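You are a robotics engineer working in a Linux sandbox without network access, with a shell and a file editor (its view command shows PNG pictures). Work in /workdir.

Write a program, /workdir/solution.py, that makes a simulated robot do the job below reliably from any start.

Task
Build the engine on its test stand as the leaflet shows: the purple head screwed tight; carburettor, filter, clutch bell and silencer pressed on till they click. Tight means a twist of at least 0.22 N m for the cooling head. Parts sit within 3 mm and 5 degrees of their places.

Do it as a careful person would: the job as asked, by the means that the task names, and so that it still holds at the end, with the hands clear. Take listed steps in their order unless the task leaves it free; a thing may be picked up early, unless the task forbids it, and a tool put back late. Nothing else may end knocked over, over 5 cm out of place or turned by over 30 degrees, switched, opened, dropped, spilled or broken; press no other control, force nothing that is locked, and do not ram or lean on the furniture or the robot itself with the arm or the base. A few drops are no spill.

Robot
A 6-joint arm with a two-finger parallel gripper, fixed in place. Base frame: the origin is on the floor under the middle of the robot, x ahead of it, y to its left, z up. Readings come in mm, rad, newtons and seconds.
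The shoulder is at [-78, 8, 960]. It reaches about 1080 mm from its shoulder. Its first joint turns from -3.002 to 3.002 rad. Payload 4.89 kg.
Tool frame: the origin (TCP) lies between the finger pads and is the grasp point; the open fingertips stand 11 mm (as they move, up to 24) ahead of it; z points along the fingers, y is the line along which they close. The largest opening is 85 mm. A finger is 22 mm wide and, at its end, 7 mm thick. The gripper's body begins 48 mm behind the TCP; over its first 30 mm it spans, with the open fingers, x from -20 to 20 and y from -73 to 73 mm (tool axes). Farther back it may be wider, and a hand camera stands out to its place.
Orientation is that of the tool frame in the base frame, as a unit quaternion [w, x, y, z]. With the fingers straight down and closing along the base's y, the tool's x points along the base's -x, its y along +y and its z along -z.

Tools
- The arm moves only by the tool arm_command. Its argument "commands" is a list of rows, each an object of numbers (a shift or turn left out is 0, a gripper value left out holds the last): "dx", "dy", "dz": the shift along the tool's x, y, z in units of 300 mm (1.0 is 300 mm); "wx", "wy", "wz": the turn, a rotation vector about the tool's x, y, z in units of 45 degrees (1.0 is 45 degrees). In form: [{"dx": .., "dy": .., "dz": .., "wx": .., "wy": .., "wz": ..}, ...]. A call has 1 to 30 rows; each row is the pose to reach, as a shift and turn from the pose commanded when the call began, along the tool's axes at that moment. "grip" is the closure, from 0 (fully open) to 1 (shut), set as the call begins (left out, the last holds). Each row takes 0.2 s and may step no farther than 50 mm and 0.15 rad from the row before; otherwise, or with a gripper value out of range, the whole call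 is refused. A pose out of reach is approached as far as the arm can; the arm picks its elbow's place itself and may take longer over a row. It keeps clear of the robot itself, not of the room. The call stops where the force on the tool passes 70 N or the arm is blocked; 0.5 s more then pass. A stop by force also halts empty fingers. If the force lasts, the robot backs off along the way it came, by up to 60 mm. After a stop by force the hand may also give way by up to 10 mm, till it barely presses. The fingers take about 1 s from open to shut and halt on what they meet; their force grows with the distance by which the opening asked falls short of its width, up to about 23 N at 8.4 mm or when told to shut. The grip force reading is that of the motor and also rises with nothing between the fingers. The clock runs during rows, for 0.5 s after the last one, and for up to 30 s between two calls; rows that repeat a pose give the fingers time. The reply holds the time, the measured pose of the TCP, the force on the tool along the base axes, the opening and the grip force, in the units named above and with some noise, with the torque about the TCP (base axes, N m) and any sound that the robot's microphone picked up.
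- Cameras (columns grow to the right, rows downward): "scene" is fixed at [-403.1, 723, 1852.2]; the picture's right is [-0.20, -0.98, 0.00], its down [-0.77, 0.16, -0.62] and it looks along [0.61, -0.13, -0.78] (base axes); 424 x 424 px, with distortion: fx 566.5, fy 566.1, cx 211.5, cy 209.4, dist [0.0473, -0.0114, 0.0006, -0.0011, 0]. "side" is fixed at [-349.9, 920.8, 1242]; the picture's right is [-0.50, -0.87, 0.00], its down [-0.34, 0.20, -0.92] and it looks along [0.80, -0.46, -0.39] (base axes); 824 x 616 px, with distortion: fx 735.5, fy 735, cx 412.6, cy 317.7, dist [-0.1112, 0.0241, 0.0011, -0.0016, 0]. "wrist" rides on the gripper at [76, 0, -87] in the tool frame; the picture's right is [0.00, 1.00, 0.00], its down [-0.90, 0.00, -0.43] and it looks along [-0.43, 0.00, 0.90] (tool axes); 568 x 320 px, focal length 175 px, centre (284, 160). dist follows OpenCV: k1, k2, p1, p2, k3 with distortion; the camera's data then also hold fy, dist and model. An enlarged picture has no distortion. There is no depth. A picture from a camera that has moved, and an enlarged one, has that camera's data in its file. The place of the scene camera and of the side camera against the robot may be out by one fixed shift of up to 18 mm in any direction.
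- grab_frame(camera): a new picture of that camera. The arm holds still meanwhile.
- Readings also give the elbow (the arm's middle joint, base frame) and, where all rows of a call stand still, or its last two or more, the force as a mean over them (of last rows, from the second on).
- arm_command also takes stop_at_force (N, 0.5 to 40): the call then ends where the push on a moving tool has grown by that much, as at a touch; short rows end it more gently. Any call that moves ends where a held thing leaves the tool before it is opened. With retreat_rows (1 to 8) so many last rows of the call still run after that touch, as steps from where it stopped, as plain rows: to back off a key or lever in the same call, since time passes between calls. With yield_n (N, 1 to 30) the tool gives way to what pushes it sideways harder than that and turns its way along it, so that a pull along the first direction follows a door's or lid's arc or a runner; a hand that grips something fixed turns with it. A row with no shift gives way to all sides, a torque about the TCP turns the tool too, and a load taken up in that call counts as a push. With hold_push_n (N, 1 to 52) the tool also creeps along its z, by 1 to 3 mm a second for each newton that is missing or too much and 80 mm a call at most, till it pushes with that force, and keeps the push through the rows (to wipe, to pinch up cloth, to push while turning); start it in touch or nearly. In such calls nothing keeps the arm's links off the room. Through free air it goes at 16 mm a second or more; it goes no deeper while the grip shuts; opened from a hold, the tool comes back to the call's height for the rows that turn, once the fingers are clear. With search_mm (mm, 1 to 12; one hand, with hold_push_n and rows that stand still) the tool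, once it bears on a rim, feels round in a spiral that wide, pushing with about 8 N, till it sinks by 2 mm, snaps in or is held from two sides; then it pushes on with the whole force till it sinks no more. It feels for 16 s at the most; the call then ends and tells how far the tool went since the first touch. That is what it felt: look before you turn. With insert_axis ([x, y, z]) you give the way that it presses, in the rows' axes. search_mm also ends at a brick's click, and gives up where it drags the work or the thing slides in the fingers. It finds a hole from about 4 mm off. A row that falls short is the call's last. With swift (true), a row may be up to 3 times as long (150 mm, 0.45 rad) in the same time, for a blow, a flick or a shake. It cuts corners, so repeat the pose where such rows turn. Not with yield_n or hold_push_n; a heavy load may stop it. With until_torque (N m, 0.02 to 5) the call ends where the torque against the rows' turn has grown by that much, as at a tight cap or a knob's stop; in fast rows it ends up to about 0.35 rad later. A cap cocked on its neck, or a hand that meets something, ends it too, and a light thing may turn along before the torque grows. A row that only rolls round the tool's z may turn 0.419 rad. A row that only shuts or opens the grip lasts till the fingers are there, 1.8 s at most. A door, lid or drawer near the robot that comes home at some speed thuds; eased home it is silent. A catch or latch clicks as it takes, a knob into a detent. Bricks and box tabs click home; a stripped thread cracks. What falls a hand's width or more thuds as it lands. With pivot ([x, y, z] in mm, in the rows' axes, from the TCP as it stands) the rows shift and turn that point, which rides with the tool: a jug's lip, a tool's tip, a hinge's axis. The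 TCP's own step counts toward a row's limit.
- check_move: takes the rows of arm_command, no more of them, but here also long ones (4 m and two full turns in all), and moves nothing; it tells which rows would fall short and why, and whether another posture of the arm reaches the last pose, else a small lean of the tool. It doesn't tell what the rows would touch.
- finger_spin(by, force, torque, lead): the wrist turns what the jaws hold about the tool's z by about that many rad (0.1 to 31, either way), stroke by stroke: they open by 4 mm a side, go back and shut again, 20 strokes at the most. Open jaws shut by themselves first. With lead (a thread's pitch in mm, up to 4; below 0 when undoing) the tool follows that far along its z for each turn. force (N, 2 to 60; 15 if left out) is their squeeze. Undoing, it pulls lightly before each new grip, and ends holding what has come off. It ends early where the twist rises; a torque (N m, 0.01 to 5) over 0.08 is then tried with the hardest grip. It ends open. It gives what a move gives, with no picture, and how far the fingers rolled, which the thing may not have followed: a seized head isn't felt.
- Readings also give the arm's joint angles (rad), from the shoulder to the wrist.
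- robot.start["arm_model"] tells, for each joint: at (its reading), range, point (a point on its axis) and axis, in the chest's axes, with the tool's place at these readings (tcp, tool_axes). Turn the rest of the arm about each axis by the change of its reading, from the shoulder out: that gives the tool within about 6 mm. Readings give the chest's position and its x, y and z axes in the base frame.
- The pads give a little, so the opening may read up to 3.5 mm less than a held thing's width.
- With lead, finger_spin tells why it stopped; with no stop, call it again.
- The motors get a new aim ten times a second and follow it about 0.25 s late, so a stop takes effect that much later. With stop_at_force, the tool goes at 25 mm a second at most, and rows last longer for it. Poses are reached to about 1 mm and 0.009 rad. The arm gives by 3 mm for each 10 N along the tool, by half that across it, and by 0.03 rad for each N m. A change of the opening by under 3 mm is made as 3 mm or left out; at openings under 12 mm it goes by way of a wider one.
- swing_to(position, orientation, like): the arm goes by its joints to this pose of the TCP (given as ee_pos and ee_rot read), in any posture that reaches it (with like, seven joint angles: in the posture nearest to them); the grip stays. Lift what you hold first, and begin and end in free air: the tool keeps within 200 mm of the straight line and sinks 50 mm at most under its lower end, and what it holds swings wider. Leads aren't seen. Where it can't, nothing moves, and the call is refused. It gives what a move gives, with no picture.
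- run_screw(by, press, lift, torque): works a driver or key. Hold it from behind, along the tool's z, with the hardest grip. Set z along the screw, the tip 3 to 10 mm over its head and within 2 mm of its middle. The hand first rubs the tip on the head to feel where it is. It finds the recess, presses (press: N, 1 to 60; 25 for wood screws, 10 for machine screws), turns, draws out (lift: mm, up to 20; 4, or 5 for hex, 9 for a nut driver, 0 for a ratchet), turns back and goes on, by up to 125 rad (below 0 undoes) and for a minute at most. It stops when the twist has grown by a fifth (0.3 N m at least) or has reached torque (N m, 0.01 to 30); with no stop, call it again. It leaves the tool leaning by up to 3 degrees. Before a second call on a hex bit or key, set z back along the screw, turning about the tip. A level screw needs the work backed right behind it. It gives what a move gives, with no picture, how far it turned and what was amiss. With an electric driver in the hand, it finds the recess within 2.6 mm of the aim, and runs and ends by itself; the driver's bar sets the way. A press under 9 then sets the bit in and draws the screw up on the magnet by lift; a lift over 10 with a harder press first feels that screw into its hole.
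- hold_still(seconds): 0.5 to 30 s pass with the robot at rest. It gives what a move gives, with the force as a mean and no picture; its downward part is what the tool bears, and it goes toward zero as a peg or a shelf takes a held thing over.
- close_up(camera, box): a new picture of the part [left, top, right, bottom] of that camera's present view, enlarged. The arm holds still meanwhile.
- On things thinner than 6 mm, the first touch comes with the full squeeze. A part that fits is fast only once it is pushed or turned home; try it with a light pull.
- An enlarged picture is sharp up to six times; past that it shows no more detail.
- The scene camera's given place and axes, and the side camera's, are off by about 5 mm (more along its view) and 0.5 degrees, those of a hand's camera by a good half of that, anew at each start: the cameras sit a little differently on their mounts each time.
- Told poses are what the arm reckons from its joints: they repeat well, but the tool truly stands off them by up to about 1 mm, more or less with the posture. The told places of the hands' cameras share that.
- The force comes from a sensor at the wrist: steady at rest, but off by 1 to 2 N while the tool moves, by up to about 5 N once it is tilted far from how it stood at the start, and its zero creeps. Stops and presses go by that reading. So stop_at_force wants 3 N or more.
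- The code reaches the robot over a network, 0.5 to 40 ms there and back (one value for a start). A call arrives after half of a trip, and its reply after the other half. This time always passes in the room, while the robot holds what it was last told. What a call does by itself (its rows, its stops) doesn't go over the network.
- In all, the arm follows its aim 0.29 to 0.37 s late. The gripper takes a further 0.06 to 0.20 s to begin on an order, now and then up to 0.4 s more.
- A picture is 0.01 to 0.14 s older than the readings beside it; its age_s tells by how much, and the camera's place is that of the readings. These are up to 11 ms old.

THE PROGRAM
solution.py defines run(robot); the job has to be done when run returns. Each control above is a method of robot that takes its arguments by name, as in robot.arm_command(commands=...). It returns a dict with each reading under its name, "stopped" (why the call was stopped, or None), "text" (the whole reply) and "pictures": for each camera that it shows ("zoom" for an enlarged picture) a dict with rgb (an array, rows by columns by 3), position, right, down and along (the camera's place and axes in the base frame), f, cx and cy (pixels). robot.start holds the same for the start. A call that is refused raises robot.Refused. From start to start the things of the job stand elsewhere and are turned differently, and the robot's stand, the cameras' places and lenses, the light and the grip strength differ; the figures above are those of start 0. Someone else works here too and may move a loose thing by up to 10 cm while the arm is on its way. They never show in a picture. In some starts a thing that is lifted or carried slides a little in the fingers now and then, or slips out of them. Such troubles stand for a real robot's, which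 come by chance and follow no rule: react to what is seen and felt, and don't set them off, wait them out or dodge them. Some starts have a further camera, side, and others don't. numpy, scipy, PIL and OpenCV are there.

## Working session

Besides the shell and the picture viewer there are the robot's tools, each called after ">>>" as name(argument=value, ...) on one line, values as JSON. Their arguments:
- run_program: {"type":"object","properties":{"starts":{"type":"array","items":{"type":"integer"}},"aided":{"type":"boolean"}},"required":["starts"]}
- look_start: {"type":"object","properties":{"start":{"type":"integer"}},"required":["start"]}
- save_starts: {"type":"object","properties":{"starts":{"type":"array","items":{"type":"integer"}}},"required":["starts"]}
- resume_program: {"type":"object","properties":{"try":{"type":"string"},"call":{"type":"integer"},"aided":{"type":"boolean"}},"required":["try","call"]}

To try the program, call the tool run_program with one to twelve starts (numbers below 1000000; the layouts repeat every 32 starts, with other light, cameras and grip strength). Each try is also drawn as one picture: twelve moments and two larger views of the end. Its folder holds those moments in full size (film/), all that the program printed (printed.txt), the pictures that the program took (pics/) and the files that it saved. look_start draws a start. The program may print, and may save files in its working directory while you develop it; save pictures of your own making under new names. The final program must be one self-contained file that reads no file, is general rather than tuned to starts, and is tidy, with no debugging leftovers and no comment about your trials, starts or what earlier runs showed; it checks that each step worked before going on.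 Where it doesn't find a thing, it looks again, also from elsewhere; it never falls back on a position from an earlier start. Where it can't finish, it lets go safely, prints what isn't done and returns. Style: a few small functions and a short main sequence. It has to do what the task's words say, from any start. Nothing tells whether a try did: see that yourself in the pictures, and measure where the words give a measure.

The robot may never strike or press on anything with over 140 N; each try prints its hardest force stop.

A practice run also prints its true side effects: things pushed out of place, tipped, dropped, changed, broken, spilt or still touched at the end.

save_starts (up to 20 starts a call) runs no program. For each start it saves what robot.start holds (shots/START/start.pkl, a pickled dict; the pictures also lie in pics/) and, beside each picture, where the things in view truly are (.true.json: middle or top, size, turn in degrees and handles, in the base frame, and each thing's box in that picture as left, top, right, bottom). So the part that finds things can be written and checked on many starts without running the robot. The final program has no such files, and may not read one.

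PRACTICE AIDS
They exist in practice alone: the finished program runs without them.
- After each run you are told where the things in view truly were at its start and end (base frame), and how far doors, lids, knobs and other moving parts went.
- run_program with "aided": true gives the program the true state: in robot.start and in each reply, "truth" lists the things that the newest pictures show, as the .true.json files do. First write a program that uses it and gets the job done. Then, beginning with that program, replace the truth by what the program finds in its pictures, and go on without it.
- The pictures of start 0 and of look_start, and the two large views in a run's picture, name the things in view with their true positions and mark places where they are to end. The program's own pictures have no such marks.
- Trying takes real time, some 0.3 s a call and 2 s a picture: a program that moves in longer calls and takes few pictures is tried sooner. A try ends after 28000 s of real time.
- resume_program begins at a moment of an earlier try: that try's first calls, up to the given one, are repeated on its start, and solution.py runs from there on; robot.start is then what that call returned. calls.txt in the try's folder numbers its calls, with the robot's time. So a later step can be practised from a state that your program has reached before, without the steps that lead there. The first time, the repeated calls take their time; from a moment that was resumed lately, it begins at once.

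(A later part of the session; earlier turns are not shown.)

```bash
cd /workdir && ls && cat mk.sh && wc -l src/*.py && cat src/b_things.py
```

```text
dev
main.py
mk.sh
pics
runs
shots
solution.py
solution_safe1.py
src
src_bak1
src_bak2
start0
v
#!/bin/bash
cd /workdir; cat src/[a-e]_*.py > main.py; cat main.py "$@" > solution.py; python3 -c "import solution"
  180 src/a_geom.py
  239 src/b_things.py
  232 src/c_vision.py
  132 src/d_arm.py
  483 src/e_job.py
 1266 total
# ---------------------------------------------------------------- the hand and the things

DOWN = turn(y=180)      # fingers down, camera on the near side
BENCH_GUESS = 740       # height of a workbench; measured once the stand is found
WALL = -500             # the stand's y at which the bench ends against the wall
PLAY = 14               # how much wider than a part the fingers open

# Redness, yellowness and brightness against the bench's wood: means, then spreads.
PAINTS = {
    "wood": ((0.01, 0.02, -0.25), (0.13, 0.18, 0.8)),
    "slate": ((-0.17, -0.3, -1.0), (0.17, 0.22, 0.8)),
    "black": ((-0.06, -0.15, -1.75), (0.25, 0.35, 0.75)),
    "white": ((-0.09, -0.14, 0.05), (0.12, 0.18, 0.6)),
    "steel": ((-0.08, -0.13, -0.4), (0.2, 0.3, 1.3)),
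    "teeth": ((-0.03, -0.05, -0.9), (0.25, 0.35, 1.6)),
    "silver": ((-0.12, -0.2, -0.1), (0.11, 0.17, 0.8)),
    "brass": ((0.15, 0.55, -0.5), (0.17, 0.3, 0.9)),
    "yellow": ((0.12, 0.9, -0.25), (0.18, 0.42, 0.8)),
    "copper": ((0.34, 0.28, -0.45), (0.16, 0.22, 0.8)),
    "green": ((-0.75, 0.2, -0.65), (0.38, 0.3, 0.9)),
    "purple": ((0.4, -1.0, -0.8), (0.3, 0.5, 1.2)),
    "red": ((1.08, 0.12, -0.55), (0.45, 0.4, 1.0)),
}


def fingertip(gap):
    """How far the fingertips stand ahead of the TCP at this opening."""
    return np.interp(gap, [17, 34, 51, 68, 85], [24.3, 23.2, 21, 16.8, 11])


@lru_cache
def finger_shape(gap):
    side, tip = gap / 2, fingertip(gap)
    finger = [((-11, side, tip - 38), (11, side + 7, tip)),
              ((-8, side + 5, tip - 38), (8, side + 16, tip - 6)),
              ((-14, side + 2, tip - 55), (14, side + 31, tip - 32)),
              ((-20, side / 2 + 5, -95), (20, side / 2 + 52, tip - 52))]
    return [Block(*box, "black", place=turn(z=way)) for box in finger for way in (0, 180)]


HAND_BODY = [Drum((-200, -78), 44, "black"), Block((-62, -26, -130), (106, 26, -77), "black")]


def hand_shape(gap):
    return finger_shape(gap) + HAND_BODY


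@dataclass(eq=False)
class Grip:
    """A way to hold a part: at `height` on its axis, which the fingertips pass by `past`."""
    width: float
    height: float
    past: float
    lean: float = 0         # of the hand, from the part's axis
    spin: float = 0         # of the hand, about the part's axis
    aside: float = 0        # of the fingers' middle, from the place held
    askew: tuple = ()       # the turn from the part's axes to those that lean and spin refer to

    @cached_property
    def pose(self):
        """The tool's pose in the part's frame."""
        return (shift(z=self.height) @ turn(*self.askew) @ turn(z=self.spin) @ turn(y=self.lean)
                @ shift(-self.aside, 0, fingertip(self.width) - self.past) @ DOWN)


@dataclass(eq=False)
class Rest:
    """A way to lie on the bench, with the centre at `height`; `step` is 360 for a round outline."""
    height: float
    tilt: float = 0
    roll: float = 0
    step: int = 15

    @cached_property
    def attitude(self):
        return turn(y=-self.tilt) @ turn(z=self.roll)


@dataclass(eq=False)
class Thing:
    name: str
    shape: list
    centre: np.ndarray
    radius: float           # of a ball round the centre that takes it in
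    telling: tuple          # the paints by which it is sought
    rests: list             # the usual one first


@dataclass(eq=False)
class Part(Thing):
    """A part's origin is the middle of its leading end; it goes on along its own -z."""
    grips: list             # in which it can be fitted
    waists: list            # where else it can be held, to move it or to turn it over
    twins: list             # the turns that leave it looking the same
    seat: np.ndarray        # its final pose on the stand
    depth: float            # its way from first touch to the seat
    joint: str              # "loose", "thread" or "click"
    standoff: float = 12    # from where it is offered to its first touch

    @cached_property
    def other_grips(self):
        """The waists, taken at every lean at which the fingers miss the rest of the part."""
        grips = [replace(waist, lean=lean) for waist in self.waists for lean in range(-175, 185, 5)]
        return [grip for grip in grips if filled(
            finger_shape(grip.width), moved(inv(grip.pose), hull_of(self.shape)), 0.6).max() < 0]

    @cached_property
    def odd_rests(self):
        """All attitudes, for a part that has come to lie on or against something."""
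        rolls = (0, 45, 90, 135) if len(self.twins) == 2 else (0,)
        return [Rest(0, tilt, roll, int(22 / np.sin(np.radians(tilt))))
                for tilt in range(2, 180, 22) for roll in rolls]

    def pinches(self, pose):
        """Rough grips round the middle of the part as it lies, from all sides."""
        askew = tuple(vector_of(inv(pose))[3:])
        points = (hull_of(self.shape) - self.centre) @ pose[:3, :3].T
        widths = {spin: round(2 * np.abs(points @ turn(z=spin)[:3, 1]).max()) for spin in range(0, 360, 15)}
        return [Grip(width, self.centre[2], 3, lean, spin, askew=askew)
                for spin, width in widths.items() for lean in range(-60, 61, 15) if width + PLAY < 85]


@dataclass
class Hold:
    """A part in the fingers: its pose in the tool's frame, and that pose as the camera sees it."""
    part: Part
    grip: Grip
    pose: np.ndarray
    seen: np.ndarray


def middle(length):
    return np.array([0, 0, length / 2])


def spins(step):
    return [turn(z=angle) for angle in range(0, 360, step)]


def level(y, z, way):
    """A frame on the stand whose z runs level, along way * y, and whose x points up."""
    return shift(0, y, z) @ turn(z=-90 * way) @ turn(y=-90)


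# The stand's frame lies on the bench under the cylinder: x away from the tray, z up.
STAND = Thing(
    "test stand",
    [Block((-42, -90, 0.25), (42, 69.8, 8), "slate", bevel=1),
     Block((-92, -69.5, 0), (-39.5, 1.5, 8.3), "slate", edged=False),
     Block((-39.1, 1.75, 7), (-29.75, 52.1, 8), "white"),
     Block((-26, -16, 7), (26, 16, 49), "slate", edged=False),
     Drum((-20, 20), 19, "steel", place=level(0, 50, 1), edged=False),
     Drum((50, 86), 20, "steel", edged=False),
     Drum((80, 99.75), 17.3, "steel", bevel=1.5),
     Drum((10, 68), 11.6, "steel", bevel=1.5, place=level(0, 50, -1)),
     Drum((60, 99.1), 4, "steel", bevel=1, place=level(0, 50, -1)),
     Drum((55, 73.75), 9.5, "steel", rims=(1,), bevel=1, place=shift(y=-54)),
     Drum((10, 27.1), 9.9, "steel", bevel=0.8, place=level(0, 75.8, 1)),
     Drum((20, 37.7), 6.4, "black", bevel=0.8, place=level(0, 75.8, 1)),
     Block((-88.5, -66.5, 8), (-45.5, -1.5, 17.7), "white", bevel=0.5),
     Block((-84.4, -62.4, 8), (-49.6, -5.6, 17.7), "white", hole=True),
     Drum((68, 99.75), 11.75, "steel", rims=(1,), hole=True),
     Drum((63, 73.75), 6.35, "steel", rims=(1,), hole=True, place=shift(y=-54))],
    np.array([-10, -15, 10]), 100, ("slate",), [Rest(10, step=8)])

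TANK = Part(
    "fuel tank",
    [Block((-16.9, -27.6, 0), (16.9, 27.6, 38.6), "white", bevel=2.2),
     Drum((38.6, 44), 10.75, "green", bevel=0.6)],
    middle(44), 39, ("green", "white"),
    [Rest(22, step=12), Rest(17, 90), Rest(28, 90, 90), Rest(22, 180)],
    grips=[Grip(34, 30, 8, spin=90), Grip(56, 30, 8), Grip(56, 30, 8, lean=-25)],
    waists=[Grip(34, 22, 4, spin=90), Grip(56, 22, 4)],
    twins=spins(180), seat=shift(-67, -34, 8), depth=9.7, joint="loose")
LINER = Part(
    "cylinder liner",
    [Drum((0, 29), 11.55, "brass", rims=(0,), bevel=0.5), Drum((28, 30.6), 14.45, "brass", bevel=0.3),
     Drum((0, 30.6), 9.55, "brass", hole=True)],
    middle(30.6), 21, ("brass",), [Rest(15.3, step=360), Rest(12.8, 84.4), Rest(15.3, 180, step=360)],
    grips=[Grip(28.5, 28.2, 2.5)], waists=[Grip(28.5, 29, 5), Grip(22.8, 14, 3)],
    twins=spins(15), seat=shift(z=71.6), depth=27.5, joint="loose")
INSERT = Part(
    "glow plug insert",
    [Drum((0, 6), 9.1, "copper", rims=(0,), bevel=0.5), Drum((4.7, 8.6), 14.35, "copper", bevel=0.4),
     Drum((8, 15), 4.3, "steel", edged=False), Drum((14, 21), 1.2, "steel", rims=(1,))],
    middle(21), 18, ("copper",),
    [Rest(10.5, step=360), Rest(14.7, 50), Rest(8.5, 137)],     # from the second it rights itself
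    grips=[Grip(28.7, 6.5, 2.5)], waists=[Grip(28.7, 7, 1.5, aside=aside) for aside in (-6, 0, 6)],
    twins=spins(15), seat=shift(z=97.6), depth=4.4, joint="loose")
HEAD = Part(
    "cooling head",
    [Drum((0, 20), 21.9, "purple", rims=(0,), bevel=0.5), Drum((19.1, 48.6), 25.8, "purple", bevel=0.4),
     Drum((0, 48.6), 6.8, "purple", rims=(1,), hole=True), Drum((0, 13), 17.4, "purple", rims=(0,), hole=True)],
    middle(48.6), 35, ("purple",), [Rest(24.3, step=360), Rest(25.5, 90), Rest(24.3, 180, step=360)],
    grips=[Grip(51.3, 36, 9)], waists=[Grip(51.3, 34, 7)],
    twins=spins(15), seat=shift(z=92.8), depth=4.2, joint="thread", standoff=28)
CARBURETTOR = Part(
    "carburettor",
    [Drum((0, 12), 6.05, "steel", rims=(0,), bevel=0.5),
     Drum((-17, 17), 3.45, "brass", bevel=0.5, place=level(0, 18.25, 1)),
     Block((-8.95, -10.9, 10.5), (8.95, 10.9, 26), "black", bevel=1.8),
     Drum((24, 35.4), 7, "black", rims=(1,), bevel=1)],
    middle(35.4), 21, ("black",), [Rest(17.7), Rest(8.9, 90), Rest(17.7, 180)],
    grips=[Grip(13.6, 30.7, 3.5, spin=spin) for spin in (0, -25, 25)],
    waists=[Grip(17.8, 19, 3, spin=90), Grip(33.8, 18.3, 3.5, aside=-4), Grip(33.8, 18.3, 3.5, aside=4)],
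    twins=spins(180), seat=shift(0, -54, 63.8) @ turn(z=90), depth=10.2, joint="click")
FILTER = Part(
    "air filter",
    [Drum((0, 11), 10.8, "black", rims=(0,), bevel=0.5), Drum((10, 12.6), 15.05, "black", bevel=0.5),
     Drum((12.6, 33.5), 14.5, "yellow"), Drum((33.5, 35.4), 15.05, "black", bevel=0.5)],
    middle(35.4), 23, ("black", "yellow"), [Rest(17.7, step=360), Rest(15, 90), Rest(17.7, 180, step=360)],
    grips=[Grip(29.3, 24, 9)], waists=[Grip(29.3, 23, 5)],
    twins=spins(15), seat=shift(0, -54, 90.2) @ turn(z=90), depth=9.4, joint="click")
FLYWHEEL = Part(
    "flywheel",
    [Drum((0, 11.8), 19.85, "red"), Drum((0, 11.8), 4.1, "red", hole=True)],
    middle(11.8), 20.5, ("red",), [Rest(22.6, 90), Rest(19.6, 90), Rest(5.9, step=360)],
    grips=[Grip(39.5, 7, 9, lean=65)], waists=[Grip(39.5, 8, 2.5, aside=aside) for aside in (-4, 4)],
    twins=[flip @ spin for flip in (np.eye(4), shift(z=11.8) @ turn(x=180)) for spin in spins(5)],
    seat=level(-71, 50, -1), depth=28, joint="loose")
BELL = Part(
    "clutch bell",
    [Drum((0, 13.4), 16.95, "black", bevel=1), Drum((13.4, 22), 9, "teeth", rims=()),
     Drum((0, 22), 4, "black", hole=True)],
    middle(22), 20, ("black",), [Rest(19.8, 90), Rest(16.8, 90), Rest(11, step=360), Rest(11, 180, step=360)],
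    grips=[Grip(33.6, 13.8, 9, lean=75)], waists=[Grip(33.6, 9, 3)],
    twins=spins(5), seat=level(-83.5, 50, -1), depth=16, joint="click")
SILENCER = Part(
    "silencer",
    [Drum((0, 15.3), 10, "silver", rims=(0,)), Drum((15.3, 27.2), (10, 13.9), "silver", rims=()),
     Drum((27.2, 77.7), 13.9, "silver", rims=()), Drum((77.7, 93.3), (13.9, 6.1), "silver", rims=(1,)),
     Drum((93.3, 103.8), 3.9, "silver", rims=(1,))],
    middle(103.8), 53, ("silver",), [Rest(16.7, 90, step=8), Rest(13.7, 90, step=8)],
    grips=[Grip(27.3, 46, 7, lean=90)], waists=[Grip(27.3, 50, 5)],
    twins=spins(5), seat=level(27.4, 75.8, 1), depth=10, joint="click")

PARTS = [TANK, LINER, INSERT, HEAD, CARBURETTOR, FILTER, FLYWHEEL, BELL, SILENCER]
```

```bash
cd /workdir && cat src/a_geom.py src/c_vision.py
```

```text
"""Builds the model engine on its test stand, in the order of the leaflet.

Things are found by fitting simple solid models to pictures of the hand camera.
Lengths are in mm, angles in degrees, and a pose is a 4 x 4 matrix.
"""
from contextlib import suppress
from dataclasses import dataclass, replace
from functools import cached_property, lru_cache
from itertools import islice, pairwise, product
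from operator import itemgetter
from typing import NamedTuple

import cv2
import numpy as np
from numpy.linalg import inv, norm
from scipy.spatial.transform import Rotation

first = itemgetter(0)


# ---------------------------------------------------------------- poses

def pose_of(vector):
    """The pose with the shift vector[:3] and the rotation vector vector[3:]."""
    pose = np.eye(4)
    pose[:3, 3] = vector[:3]
    pose[:3, :3] = Rotation.from_rotvec(vector[3:], degrees=True).as_matrix()
    return pose


def vector_of(pose):
    return np.r_[pose[:3, 3], Rotation.from_matrix(pose[:3, :3]).as_rotvec(degrees=True)]


def shift(x=0, y=0, z=0):
    return pose_of([x, y, z, 0, 0, 0])


def turn(x=0, y=0, z=0):
    return pose_of([0, 0, 0, x, y, z])


def moved(pose, points):
    return points @ pose[:3, :3].T + pose[:3, 3]


def placed(pose, position):
    """The same orientation at another position."""
    return shift(*(position - pose[:3, 3])) @ pose


def distance(a, b):
    """How far two poses are apart, a degree counting as a millimetre."""
    return norm(vector_of(inv(a) @ b))


def steps_between(start, end, pace):
    """Poses along the straight way from start to end, at most `pace` mm and 8 degrees apart."""
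    way = vector_of(inv(start) @ end)
    count = int(max(norm(way[:3]) / pace, norm(way[3:]) / min(pace, 8))) + 1
    return [start @ pose_of(way * (i + 1) / count) for i in range(count)]


def unit(vectors):
    return vectors / np.maximum(norm(vectors, axis=-1, keepdims=True), 1e-9)


def bearing(vector):
    return np.degrees(np.arctan2(vector[1], vector[0]))


def angle_between(a, b):
    return np.degrees(np.arccos(np.clip(a @ b, -1, 1)))


def wrapped(angle, period=360):
    return (angle + period / 2) % period - period / 2


# ---------------------------------------------------------------- solids

class Solid:
    """A simple body, or a hole in one. One that is not `edged` only hides things.

    `creases` are points on its sharp edges, each with the normals of the two faces that meet
    there; `hull` are a few points that span it.
    """

    def __init__(self, paint, bevel=0.0, place=np.eye(4), hole=False, edged=True):
        self.paint, self.bevel, self.hole, self.edged = paint, bevel, hole, edged
        self.place, self.to_own = place, inv(place)

    def outline(self, eye):
        """Points and directions of the edges that an eye would see, hidden ones included."""
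        eye = moved(self.to_own, eye)
        points, one, other = self.creases.transpose(1, 0, 2)
        sight = eye - points
        facing = [np.abs((face * sight).sum(1, keepdims=True)) for face in (one, other)]
        points = points + self.bevel * (unit(facing[1] * one + facing[0] * other) - one - other)
        points, directions = map(np.vstack, zip((points, np.cross(one, other)), *self.flanks(eye)))
        return moved(self.place, points), directions @ self.place[:3, :3].T

    def flanks(self, eye):
        return []


class Block(Solid):
    def __init__(self, low, high, paint, **options):
        super().__init__(paint, **options)
        self.low, self.high = np.array(low), np.array(high)
        size, rows = self.high - self.low, []
        for axis, a, b in product(range(3), (0, 1), (0, 1)):
            for share in np.linspace(0, 1, int(size[axis] / 1.5) + 1)[1:-1]:
                rows.append([self.low + size * np.roll([share, a, b], axis),
                             np.roll([0, 2 * a - 1, 0], axis), np.roll([0, 0, 2 * b - 1], axis)])
        self.creases = np.array(rows)
        self.hull = np.array([*product(*zip(low, high)), *self.creases[::5, 0]])

    def contains(self, points, margin):
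        points = moved(self.to_own, points)
        return ((points > self.low + margin) & (points < self.high - margin)).all(-1)


class Drum(Solid):
    """A cylinder or cone along z; `rims` lists the ends (0, 1) that show as an edge."""

    def __init__(self, ends, radius, paint, rims=(0, 1), **options):
        super().__init__(paint, **options)
        self.ends, self.radii = np.array(ends), np.ones(2) * radius
        self.creases = np.reshape([row for end in rims for row in self.rim(end)], (-1, 3, 3))
        self.hull = np.array([*self.rim(0), *self.rim(1)])[::4, 0]

    def rim(self, end):
        for angle in np.linspace(0, 2 * np.pi, int(5 * self.radii[end]) + 4, endpoint=False):
            outward = np.array([np.cos(angle), np.sin(angle), 0])
            yield outward * self.radii[end] + [0, 0, self.ends[end]], outward, [0, 0, 2 * end - 1]

    def contains(self, points, margin):
        x, y, z = np.moveaxis(moved(self.to_own, points), -1, 0)
        return ((z > self.ends[0] + margin) & (z < self.ends[1] - margin)
                & (np.hypot(x, y) < np.interp(z, self.ends, self.radii) - margin))

    def flanks(self, eye):
        length = self.ends[1] - self.ends[0]
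        slope = (self.radii[1] - self.radii[0]) / length
        cosine = (self.radii[0] + slope * (eye[2] - self.ends[0])) / max(norm(eye[:2]), 1e-9)
        for side in (-1, 1) if abs(cosine) < 1 and not self.hole else ():
            angle = np.arctan2(eye[1], eye[0]) + side * np.arccos(cosine)
            a, b = np.c_[self.radii * np.cos(angle), self.radii * np.sin(angle), self.ends]
            points = np.linspace(a, b, int(length / 1.2) + 1)[1:-1]
            yield points, np.tile(unit(b - a), (len(points), 1))


def filled(shape, points, margin=0.0):
    """For each point, the index of the solid of the shape that fills it, or -1."""
    index = np.full(points.shape[:-1], -1)
    for i, solid in enumerate(shape):
        index[solid.contains(points, -margin if solid.hole else margin + 0.45 * solid.bevel)] = (
            -1 if solid.hole else i)
    return index


def hull_of(shape):
    return np.vstack([moved(solid.place, solid.hull) for solid in shape])


def in_sight(points, eye, bodies):
    """Which points no (shape, pose) of the bodies hides from the eye."""
    toward = unit(eye - points)[:, None]
    from_point = np.r_[0:6:0.75, 6:30:2, 30:170:6][:, None]
    from_eye = np.minimum(np.r_[50:130:6], norm(eye - points, axis=1)[:, None])[..., None]
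    rays = np.hstack([points[:, None] + toward * from_point, eye - toward * from_eye])
    seen = np.ones(len(points), bool)
    for shape, pose in bodies if len(points) else ():
        local = moved(inv(pose), rays)
        if filled(shape, local.mean(0), -norm(np.ptp(points, axis=0)) / 2).max() >= 0:
            seen &= (filled(shape, local, 0.15) < 0).all(1)
    return seen


# ---------------------------------------------------------------- pictures

class View:
    """A picture, its camera's pose, and the bodies known to stand in the way."""

    def __init__(self, picture, mount=np.eye(4), obstacles=()):
        axes = np.c_[picture["right"], picture["down"], picture["along"]]
        self.told = pose_of([*picture["position"], *Rotation.from_matrix(axes).as_rotvec(True)])
        self.pose, self.obstacles = self.told @ mount, list(obstacles)
        self.focal, self.middle = picture["f"], np.array([picture["cx"], picture["cy"]]) - 0.5
        self.rgb = cv2.GaussianBlur(np.asarray(picture["rgb"], np.float32), (0, 0), 0.9)
        self.size = np.array(self.rgb.shape[1::-1])

    def pixels(self, points):
        points = moved(inv(self.pose), points)
        return points[..., :2] / np.maximum(points[..., 2:], 1) * self.focal + self.middle

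    def rays(self, pixels):
        flat = (pixels - self.middle) / self.focal
        return unit(flat @ self.pose[:3, :2].T + self.pose[:3, 2])

    def on_level(self, pixel, height):
        ray, eye = self.rays(pixel), self.pose[:3, 3]
        return eye + ray * (height - eye[2]) / np.minimum(ray[..., 2:], -0.01)

    def scale(self, point):
        """Pixels per mm at the point."""
        return self.focal / max(moved(inv(self.pose), point)[2], 50)

    def grid(self, point, radius):
        """A square grid of pixels over what lies within the radius round the point."""
        ticks = np.linspace(-radius, radius, 28) * self.scale(point)
        return self.pixels(point) + np.dstack(np.meshgrid(ticks, ticks))

    def shows(self, pixels):
        return ((pixels > 2) & (pixels < self.size - 3)).all(-1)

    @cached_property
    def tint(self):
        """Redness, yellowness and brightness of each pixel, against those of the bench's wood."""
        red, green, blue = np.moveaxis(np.log(self.rgb + 10), -1, 0)
        tint = np.dstack([red - green, green - blue, np.log(self.rgb.max(-1) + 10)])
        wood = (red > green + 0.03) & (green > blue + 0.1) & (self.rgb[..., 1] > 60)
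        return tint - np.median(tint[wood], axis=0) if wood.any() else tint

    @lru_cache(maxsize=6)
    def edge_maps(self, leeway):
        """How clearly an edge runs near each pixel, for eight directions of its normal."""
        image = np.log(self.rgb + 25)
        across, down = (cv2.Sobel(image, -1, *order) / 8 for order in ((1, 0), (0, 1)))
        whole = np.sqrt((across ** 2 + down ** 2).sum(-1)) + 1e-6
        maps = np.float32([(norm(across * np.cos(a) + down * np.sin(a), axis=-1) / whole) ** 6
                           * np.clip(whole / 0.05 - 0.25, 0, 1) for a in np.arange(8) * np.pi / 8])
        return np.array([cv2.GaussianBlur(cv2.dilate(m, np.ones((leeway, leeway))), (0, 0), 0.5 + leeway / 2)
                         for m in maps])


def sample(image, pixels):
    x, y = np.moveaxis(pixels.astype(np.float32), -1, 0)
    return cv2.remap(image, x, y, cv2.INTER_LINEAR, borderMode=cv2.BORDER_REPLICATE)


def contrast(tints):
    return cv2.morphologyEx(tints, cv2.MORPH_GRADIENT, np.ones((3, 3))).max(-1)


def likeness(tint, paint):
    mean, spread = np.float32(PAINTS[paint])
    return 1 / (1 + (((tint - mean) / spread) ** 2).sum(-1) ** 2)


def expected_edges(view, shape, pose):
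    """The shape's visible edge points (in its own frame), their pixels and image normals."""
    eye = view.pose[:3, 3]
    outlines = [solid.outline(moved(inv(pose), eye)) for solid in shape if solid.edged]
    points, directions = map(np.vstack, zip(*outlines))
    pixels = view.pixels(moved(pose, points))
    along = view.pixels(moved(pose, points + directions)) - pixels
    keep = view.shows(pixels) & (norm(along, axis=1) > 0.2 * view.scale(pose[:3, 3]))
    keep[keep] = in_sight(moved(pose, points[keep]), eye, [(shape, pose), *view.obstacles])
    return points[keep], pixels[keep], unit(along[keep, ::-1] * [1, -1])


def nearest_edges(view, pixels, normals, reach):
    """How far along its normal each pixel's likeliest edge lies, and how clear it is (0 to 1)."""
    if not len(pixels):
        return np.zeros(0), np.zeros(0)
    steps = np.arange(-reach - 1, reach + 1.1, 0.5)
    lines = pixels[:, None] + steps[:, None] * normals[:, None]
    sideways = normals[:, None, ::-1] * [1, -1]
    tones = np.mean([sample(view.rgb, lines + k * sideways) for k in (-2, 0, 2)], axis=0)
    slope = norm(tones[:, 2:] - tones[:, :-2], axis=2) / np.sqrt(tones.mean((1, 2)) + 20)[:, None]
    before, here, after = slope[:, :-2], slope[:, 1:-1], slope[:, 2:]
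    peaks = here * (here >= before) * (here > after)
    best = np.arange(len(pixels)), (peaks * np.exp(-2 * (steps[2:-2] / reach) ** 2)).argmax(1)
    fraction = (before - after)[best] / np.minimum((before - 2 * here + after)[best], -1e-6)
    return steps[2:-2][best[1]] + np.clip(fraction, -1, 1) / 4, np.clip(2 * peaks[best] - 0.3, 0, 1)


def adjust(sightings, spreads, reaches):
    """The unknowns, of the given prior spreads, that lay model edges best on picture edges.

    Each sighting is (view, shape, function from the unknowns to the shape's pose); edges are
    sought within each of the reaches (mm) in turn.
    """
    spreads = np.maximum(spreads, 1e-4)
    unknowns = np.zeros(len(spreads))
    for reach in reaches:
        equations = []
        for view, shape, pose_for in sightings:
            pose = pose_for(unknowns)
            points, pixels, normals = expected_edges(view, shape, pose)
            span = max(1.5, reach * view.scale(pose[:3, 3]))
            offsets, clarity = nearest_edges(view, pixels, normals, span)
            slopes = [((view.pixels(moved(pose_for(unknowns + step), points)) - pixels) * normals)
                      .sum(1) / 0.01 for step in 0.01 * np.eye(len(spreads))]
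            equations.append((np.transpose(slopes), offsets, clarity, np.full(len(points), span)))
        slopes, offsets, clarity, spans = map(np.concatenate, zip(*equations))
        change = np.zeros(len(spreads))
        for softness in (1, 0.7, 0.5, 0.4, 0.4):
            weights = clarity / (1 + ((offsets - slopes @ change) / (softness * spans)) ** 2) ** 2
            weighted = slopes.T * weights / spans ** 2
            change = np.linalg.solve(weighted @ slopes + np.diag(spreads ** -2),
                                     weighted @ offsets - unknowns / spreads ** 2)
        unknowns = unknowns + change
    return unknowns


def refine(view, shape, pose, axes, spreads, reaches=(2.5, 1.6, 1, 0.6, 0.4)):
    """The pose, shifted along and turned about the given axes till it fits the picture."""
    def pose_for(unknowns):
        return axes @ pose_of(unknowns) @ inv(axes) @ pose
    return pose_for(adjust([(view, shape, pose_for)], spreads, reaches))


def best_slide(view, shape, pose, reach):
    """The shift in pixels, of up to reach mm, that suits the shape's edges best, and its merit."""
    _, pixels, normals = expected_edges(view, shape, pose)
    if len(pixels) < 20:
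        return np.zeros(2), 0.0
    span, sparse = int(reach * view.scale(pose[:3, 3])) + 1, len(pixels) // 150 + 1
    stride = span // 18 + 1
    steps = np.arange(-span, span + 1, stride)
    x, y = np.rint(pixels[::sparse].T).astype(int)[..., None, None]
    way = np.rint(bearing(normals[::sparse].T) / 22.5).astype(int)[:, None, None] % 8
    merit = view.edge_maps(stride | 1)[way, np.clip(y + steps[:, None], 0, view.size[1] - 1),
                                       np.clip(x + steps, 0, view.size[0] - 1)].mean(0)
    row, column = np.unravel_index(merit.argmax(), merit.shape)
    return steps[[column, row]], merit.max()


def edge_support(view, shape, pose):
    """The share of the shape's edges that the picture bears out."""
    _, pixels, normals = expected_edges(view, shape, pose)
    leeway = max(1.0, 0.3 * view.scale(pose[:3, 3]))
    offsets, clarity = nearest_edges(view, pixels, normals, 2.5 * leeway)
    return np.sum(np.minimum(2 * clarity, 1) * (np.abs(offsets) < leeway)) / max(len(pixels), 50)


def paints_seen(view, thing, pose):
    """For a grid of pixels on and around the thing, the paint expected and the tint seen."""
    eye, centre = view.pose[:3, 3], moved(pose, thing.centre)
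    pixels = view.grid(centre, 1.1 * thing.radius)
    depths = norm(centre - eye) + np.linspace(-1, 1.4, 60)[:, None] * thing.radius
    rays = eye + view.rays(pixels).reshape(-1, 1, 3) * depths
    index = filled(thing.shape, moved(inv(pose), rays))
    index[:, -1] = len(thing.shape)
    hit = np.arange(len(rays)), (index >= 0).argmax(1)
    paints = np.array([solid.paint for solid in thing.shape] + ["wood"])[index[hit]]
    paints[~in_sight(rays[hit], eye, view.obstacles)] = "any"
    return paints.reshape(pixels.shape[:2]), sample(view.tint, pixels), view.shows(pixels)


def paint_support(view, thing, pose):
    """How well the thing's colours and gear teeth, and the wood around it, agree with the picture."""
    paints, tints, shown = paints_seen(view, thing, pose)
    names, counts = np.unique(paints, return_counts=True)
    shares = [np.mean((likeness(tints, name) * shown)[paints == name]) if name in PAINTS else 0.6
              for name in names]
    support = np.exp(np.average(np.log(np.add(shares, 0.02)), weights=np.minimum(counts, 30)))
    if any(solid.paint == "teeth" for solid in thing.shape):
        ridged = contrast(tints)[paints == "teeth"] > 0.4
        support *= np.sqrt((ridged.sum() + 3) / (ridged.size + 10))
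    return support


def islands(view, centre, width):
    """Points, level with the centre, where something narrower than `width` lies on the wood."""
    cell = 2.5
    ticks = np.arange(-520, 520, cell)
    points = centre + np.stack(np.broadcast_arrays(ticks, ticks[:, None], 0), axis=-1)
    pixels = view.pixels(points)
    foreign = 1 - likeness(sample(view.tint, pixels), "wood") * view.shows(pixels)
    disc = cv2.getStructuringElement(cv2.MORPH_ELLIPSE, (int(width / cell) | 1,) * 2)
    large = cv2.morphologyEx(np.uint8(cv2.blur(foreign, (9, 9)) > 0.45), cv2.MORPH_OPEN, disc)
    heat = cv2.GaussianBlur(foreign * (1 - cv2.dilate(large, None, iterations=2)), (0, 0), width / cell / 12)
    while heat.max() > 0.45:
        column, row = cv2.minMaxLoc(heat)[3]
        yield points[row, column]
        cv2.circle(heat, (column, row), int(0.45 * width / cell), 0, -1)


def paint_share(view, thing, point):
    """How much of the picture near the point is in one of the thing's telling paints."""
    tints = sample(view.tint, view.grid(point, 0.7 * thing.radius))
    return max(np.mean(likeness(tints, paint) > 0.45) for paint in thing.telling)


def rough_poses(view, thing, rests, point, ground):
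    """The poses near the point, in rests on the height `ground`, that suit the picture best."""
    def resting(pixel):
        centre = view.on_level(pixel, ground + rest.height)
        return shift(*centre) @ spin @ rest.attitude @ shift(*-thing.centre)

    start, trials = view.pixels(point), []
    for rest in rests if paint_share(view, thing, point) > 0.04 else ():
        for spin in spins(rest.step):
            slide, merit = best_slide(view, thing.shape, resting(start), 0.8 * thing.radius)
            trials.append((merit, resting(start + slide)))
    return [pose for _, pose in sorted(trials, key=first, reverse=True)[:min(3 + 3 * len(rests), 12)]]


def fits(view, thing, poses, play=0):
    """(score, pose) for each rough pose once it is refined; height and tilt may give by `play`."""
    reaches = np.repeat([0.12, 0.08, 0.05, 0.03, 0.02], 2 if play else 1) * thing.radius
    for pose in poses:
        centre = shift(*moved(pose, thing.centre))
        pose = refine(view, thing.shape, pose, centre, (5, 5, play, play, play, 10), reaches)
        shown = in_sight(moved(pose, hull_of(thing.shape)), view.pose[:3, 3], view.obstacles).mean()
        yield edge_support(view, thing.shape, pose) * paint_support(view, thing, pose) * min(shown / 0.75, 1), pose
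```

```bash
cd /workdir && cat src/d_arm.py
```

```text
# ---------------------------------------------------------------- the arm

class Trouble(Exception):
    """A step did not work out."""


class Lost(Trouble):
    """A part is nowhere that the hand can get at."""


class Posture(NamedTuple):
    spare: float            # of the arm's length
    twist: float            # of the wrist's last joint
    forearm: np.ndarray     # where it ends


class Arm:
    """Moves by absolute poses. `pose` is the tool's measured pose, `aim` the commanded one."""

    def __init__(self, robot):
        self.robot, self.sounds, self.hold = robot, [], None
        self.mount = self.aim = np.eye(4)
        self.read(robot.start)
        self.aim = self.pose
        self.camera = View(robot.start["pictures"]["wrist"])
        self.camera.pose = inv(self.pose) @ self.camera.pose
        self.shoulder = np.add(robot.start["chest position"], robot.start["arm_model"]["point"][0])

    def posture(self, tool):
        wrist = tool[:3, 3] - 242 * tool[:3, 2] - self.shoulder
        side = turn(z=bearing(wrist) - np.degrees(np.arcsin(133 / max(norm(wrist[:2]), 133))))[:3, 1]
        link = unit(np.cross(tool[:3, 2], side))
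        end = wrist - 133 * side - 100 * link
        return Posture(817 - norm(end), bearing(-link @ tool[:3, :3]), self.shoulder + end)

    def within_reach(self, tool):
        inward = shift(*unit((self.shoulder - tool[:3, 3])[:2]))
        while self.posture(tool).spare < 6:
            tool = inward @ tool
        return tool

    def route(self, goal, height):
        """Poses from above the hand to above the goal, turning the way that the wrist allows."""
        start, end = (placed(pose, [*pose[:2, 3], max(height, pose[2, 3])]) for pose in (self.aim, goal))
        twists = [self.posture(pose).twist for pose in (start, end)]
        tipping = unit(np.cross(start[:3, 2], end[:3, 2])) * angle_between(start[:3, 2], end[:3, 2])
        poses = []
        for share in np.linspace(0, 1, int((distance(start, end) + np.ptp(twists)) / 35) + 2):
            pose = placed(turn(*share * tipping) @ start, (start + share * (end - start))[:3, 3])
            untwist = turn(z=self.posture(pose).twist - np.interp(share, (0, 1), twists))
            poses.append(self.within_reach(pose @ untwist))
        return poses

    def read(self, reply):
        w, x, y, z = reply["ee_rot"]
        self.pose = pose_of([*reply["ee_pos"], *Rotation.from_quat([x, y, z, w]).as_rotvec(True)])
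        self.gap, self.force = reply["finger_gap"], np.array(reply["ft_force"])
        self.sounds += [str(reply["heard"])] if reply.get("heard") else []
        slack = np.repeat([0.7, 0.3], 3)
        self.aim = self.pose @ pose_of(np.clip(vector_of(inv(self.pose) @ self.aim), -slack, slack))
        return reply

    def command(self, steps, **options):
        units = np.repeat([300, 45], 3)
        rows = [dict(zip(("dx", "dy", "dz", "wx", "wy", "wz"), (step / units).tolist())) for step in steps]
        reply = self.robot.arm_command(commands=rows, **options)
        self.aim = self.aim @ pose_of(steps[-1])
        self.read(reply)
        if self.hold and self.gap < self.hold.grip.width - 8:
            self.hold = None
            self.open_to(self.gap + PLAY)
            raise Trouble("it slipped out of the fingers")
        return reply

    def stay(self, rows, **options):
        return self.command(np.zeros((rows, 6)), **options)

    def follow(self, poses, **options):
        """Goes through the poses, one to a row; tells whether nothing stopped it."""
        for i in range(0, len(poses), 22):
            if self.command([vector_of(inv(self.aim) @ pose) for pose in poses[i:i + 22]], **options)["stopped"]:
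                return False
        return True

    def slide(self, goal, pace, **options):
        return self.follow(steps_between(self.aim, goal, pace), **options)

    def move(self, *stops, pace=40, settle=2, **options):
        """A move through free air, which has to arrive."""
        poses = [pose for leg in pairwise([self.aim, *stops]) for pose in steps_between(*leg, pace)]
        self.follow(poses + settle * poses[-1:], **options)
        if distance(self.pose, stops[-1]) > 6:
            raise Trouble("the hand did not get where it was sent")

    def travel(self, goal, height, **descent):
        """Up to the height, across, and down."""
        above, *across = self.route(goal, height)
        self.move(above, settle=0)
        self.move(*across, settle=0)
        self.move(goal, **descent)

    def open_to(self, gap):
        self.stay(1, grip=float(np.clip(1 - gap / 85, 0, 1)))

    def push(self, direction, force, rows, **options):
        axis = (self.aim[:3, :3].T @ direction).tolist()
        return self.stay(rows, hold_push_n=force, insert_axis=axis, **options)

    def ease(self):
        """Backs off by as much as the arm has given, so that it does not spring when it lets go."""
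        for _ in range(4):
            if norm(self.force) > 4:
                give = self.aim[:3, :3].T @ self.force * [0.15, 0.15, 0.3]
                self.command(np.tile([*give, 0, 0, 0], (2, 1)))

    def picture(self, box, obstacles=()):
        box = np.clip(box, 0, np.tile(self.camera.size, 2)).tolist()
        picture = self.robot.close_up(camera="wrist", box=box)["pictures"]["zoom"]
        return View(picture, self.mount, [(finger_shape(self.gap), self.pose), *obstacles])

    def overview(self):
        return self.picture([40, 0, 528, 275])

    def look(self, point, radius, obstacles=()):
        """An enlarged view of what lies within the radius round the point."""
        point = moved(inv(self.pose), point)
        half = np.minimum(max(radius * self.camera.scale(point), 27) * np.array([1.775, 1]),
                          self.camera.size / 2)
        pixel = np.clip(self.camera.pixels(point), half, self.camera.size - half)
        return self.picture([*(pixel - half), *(pixel + half)], obstacles)
```

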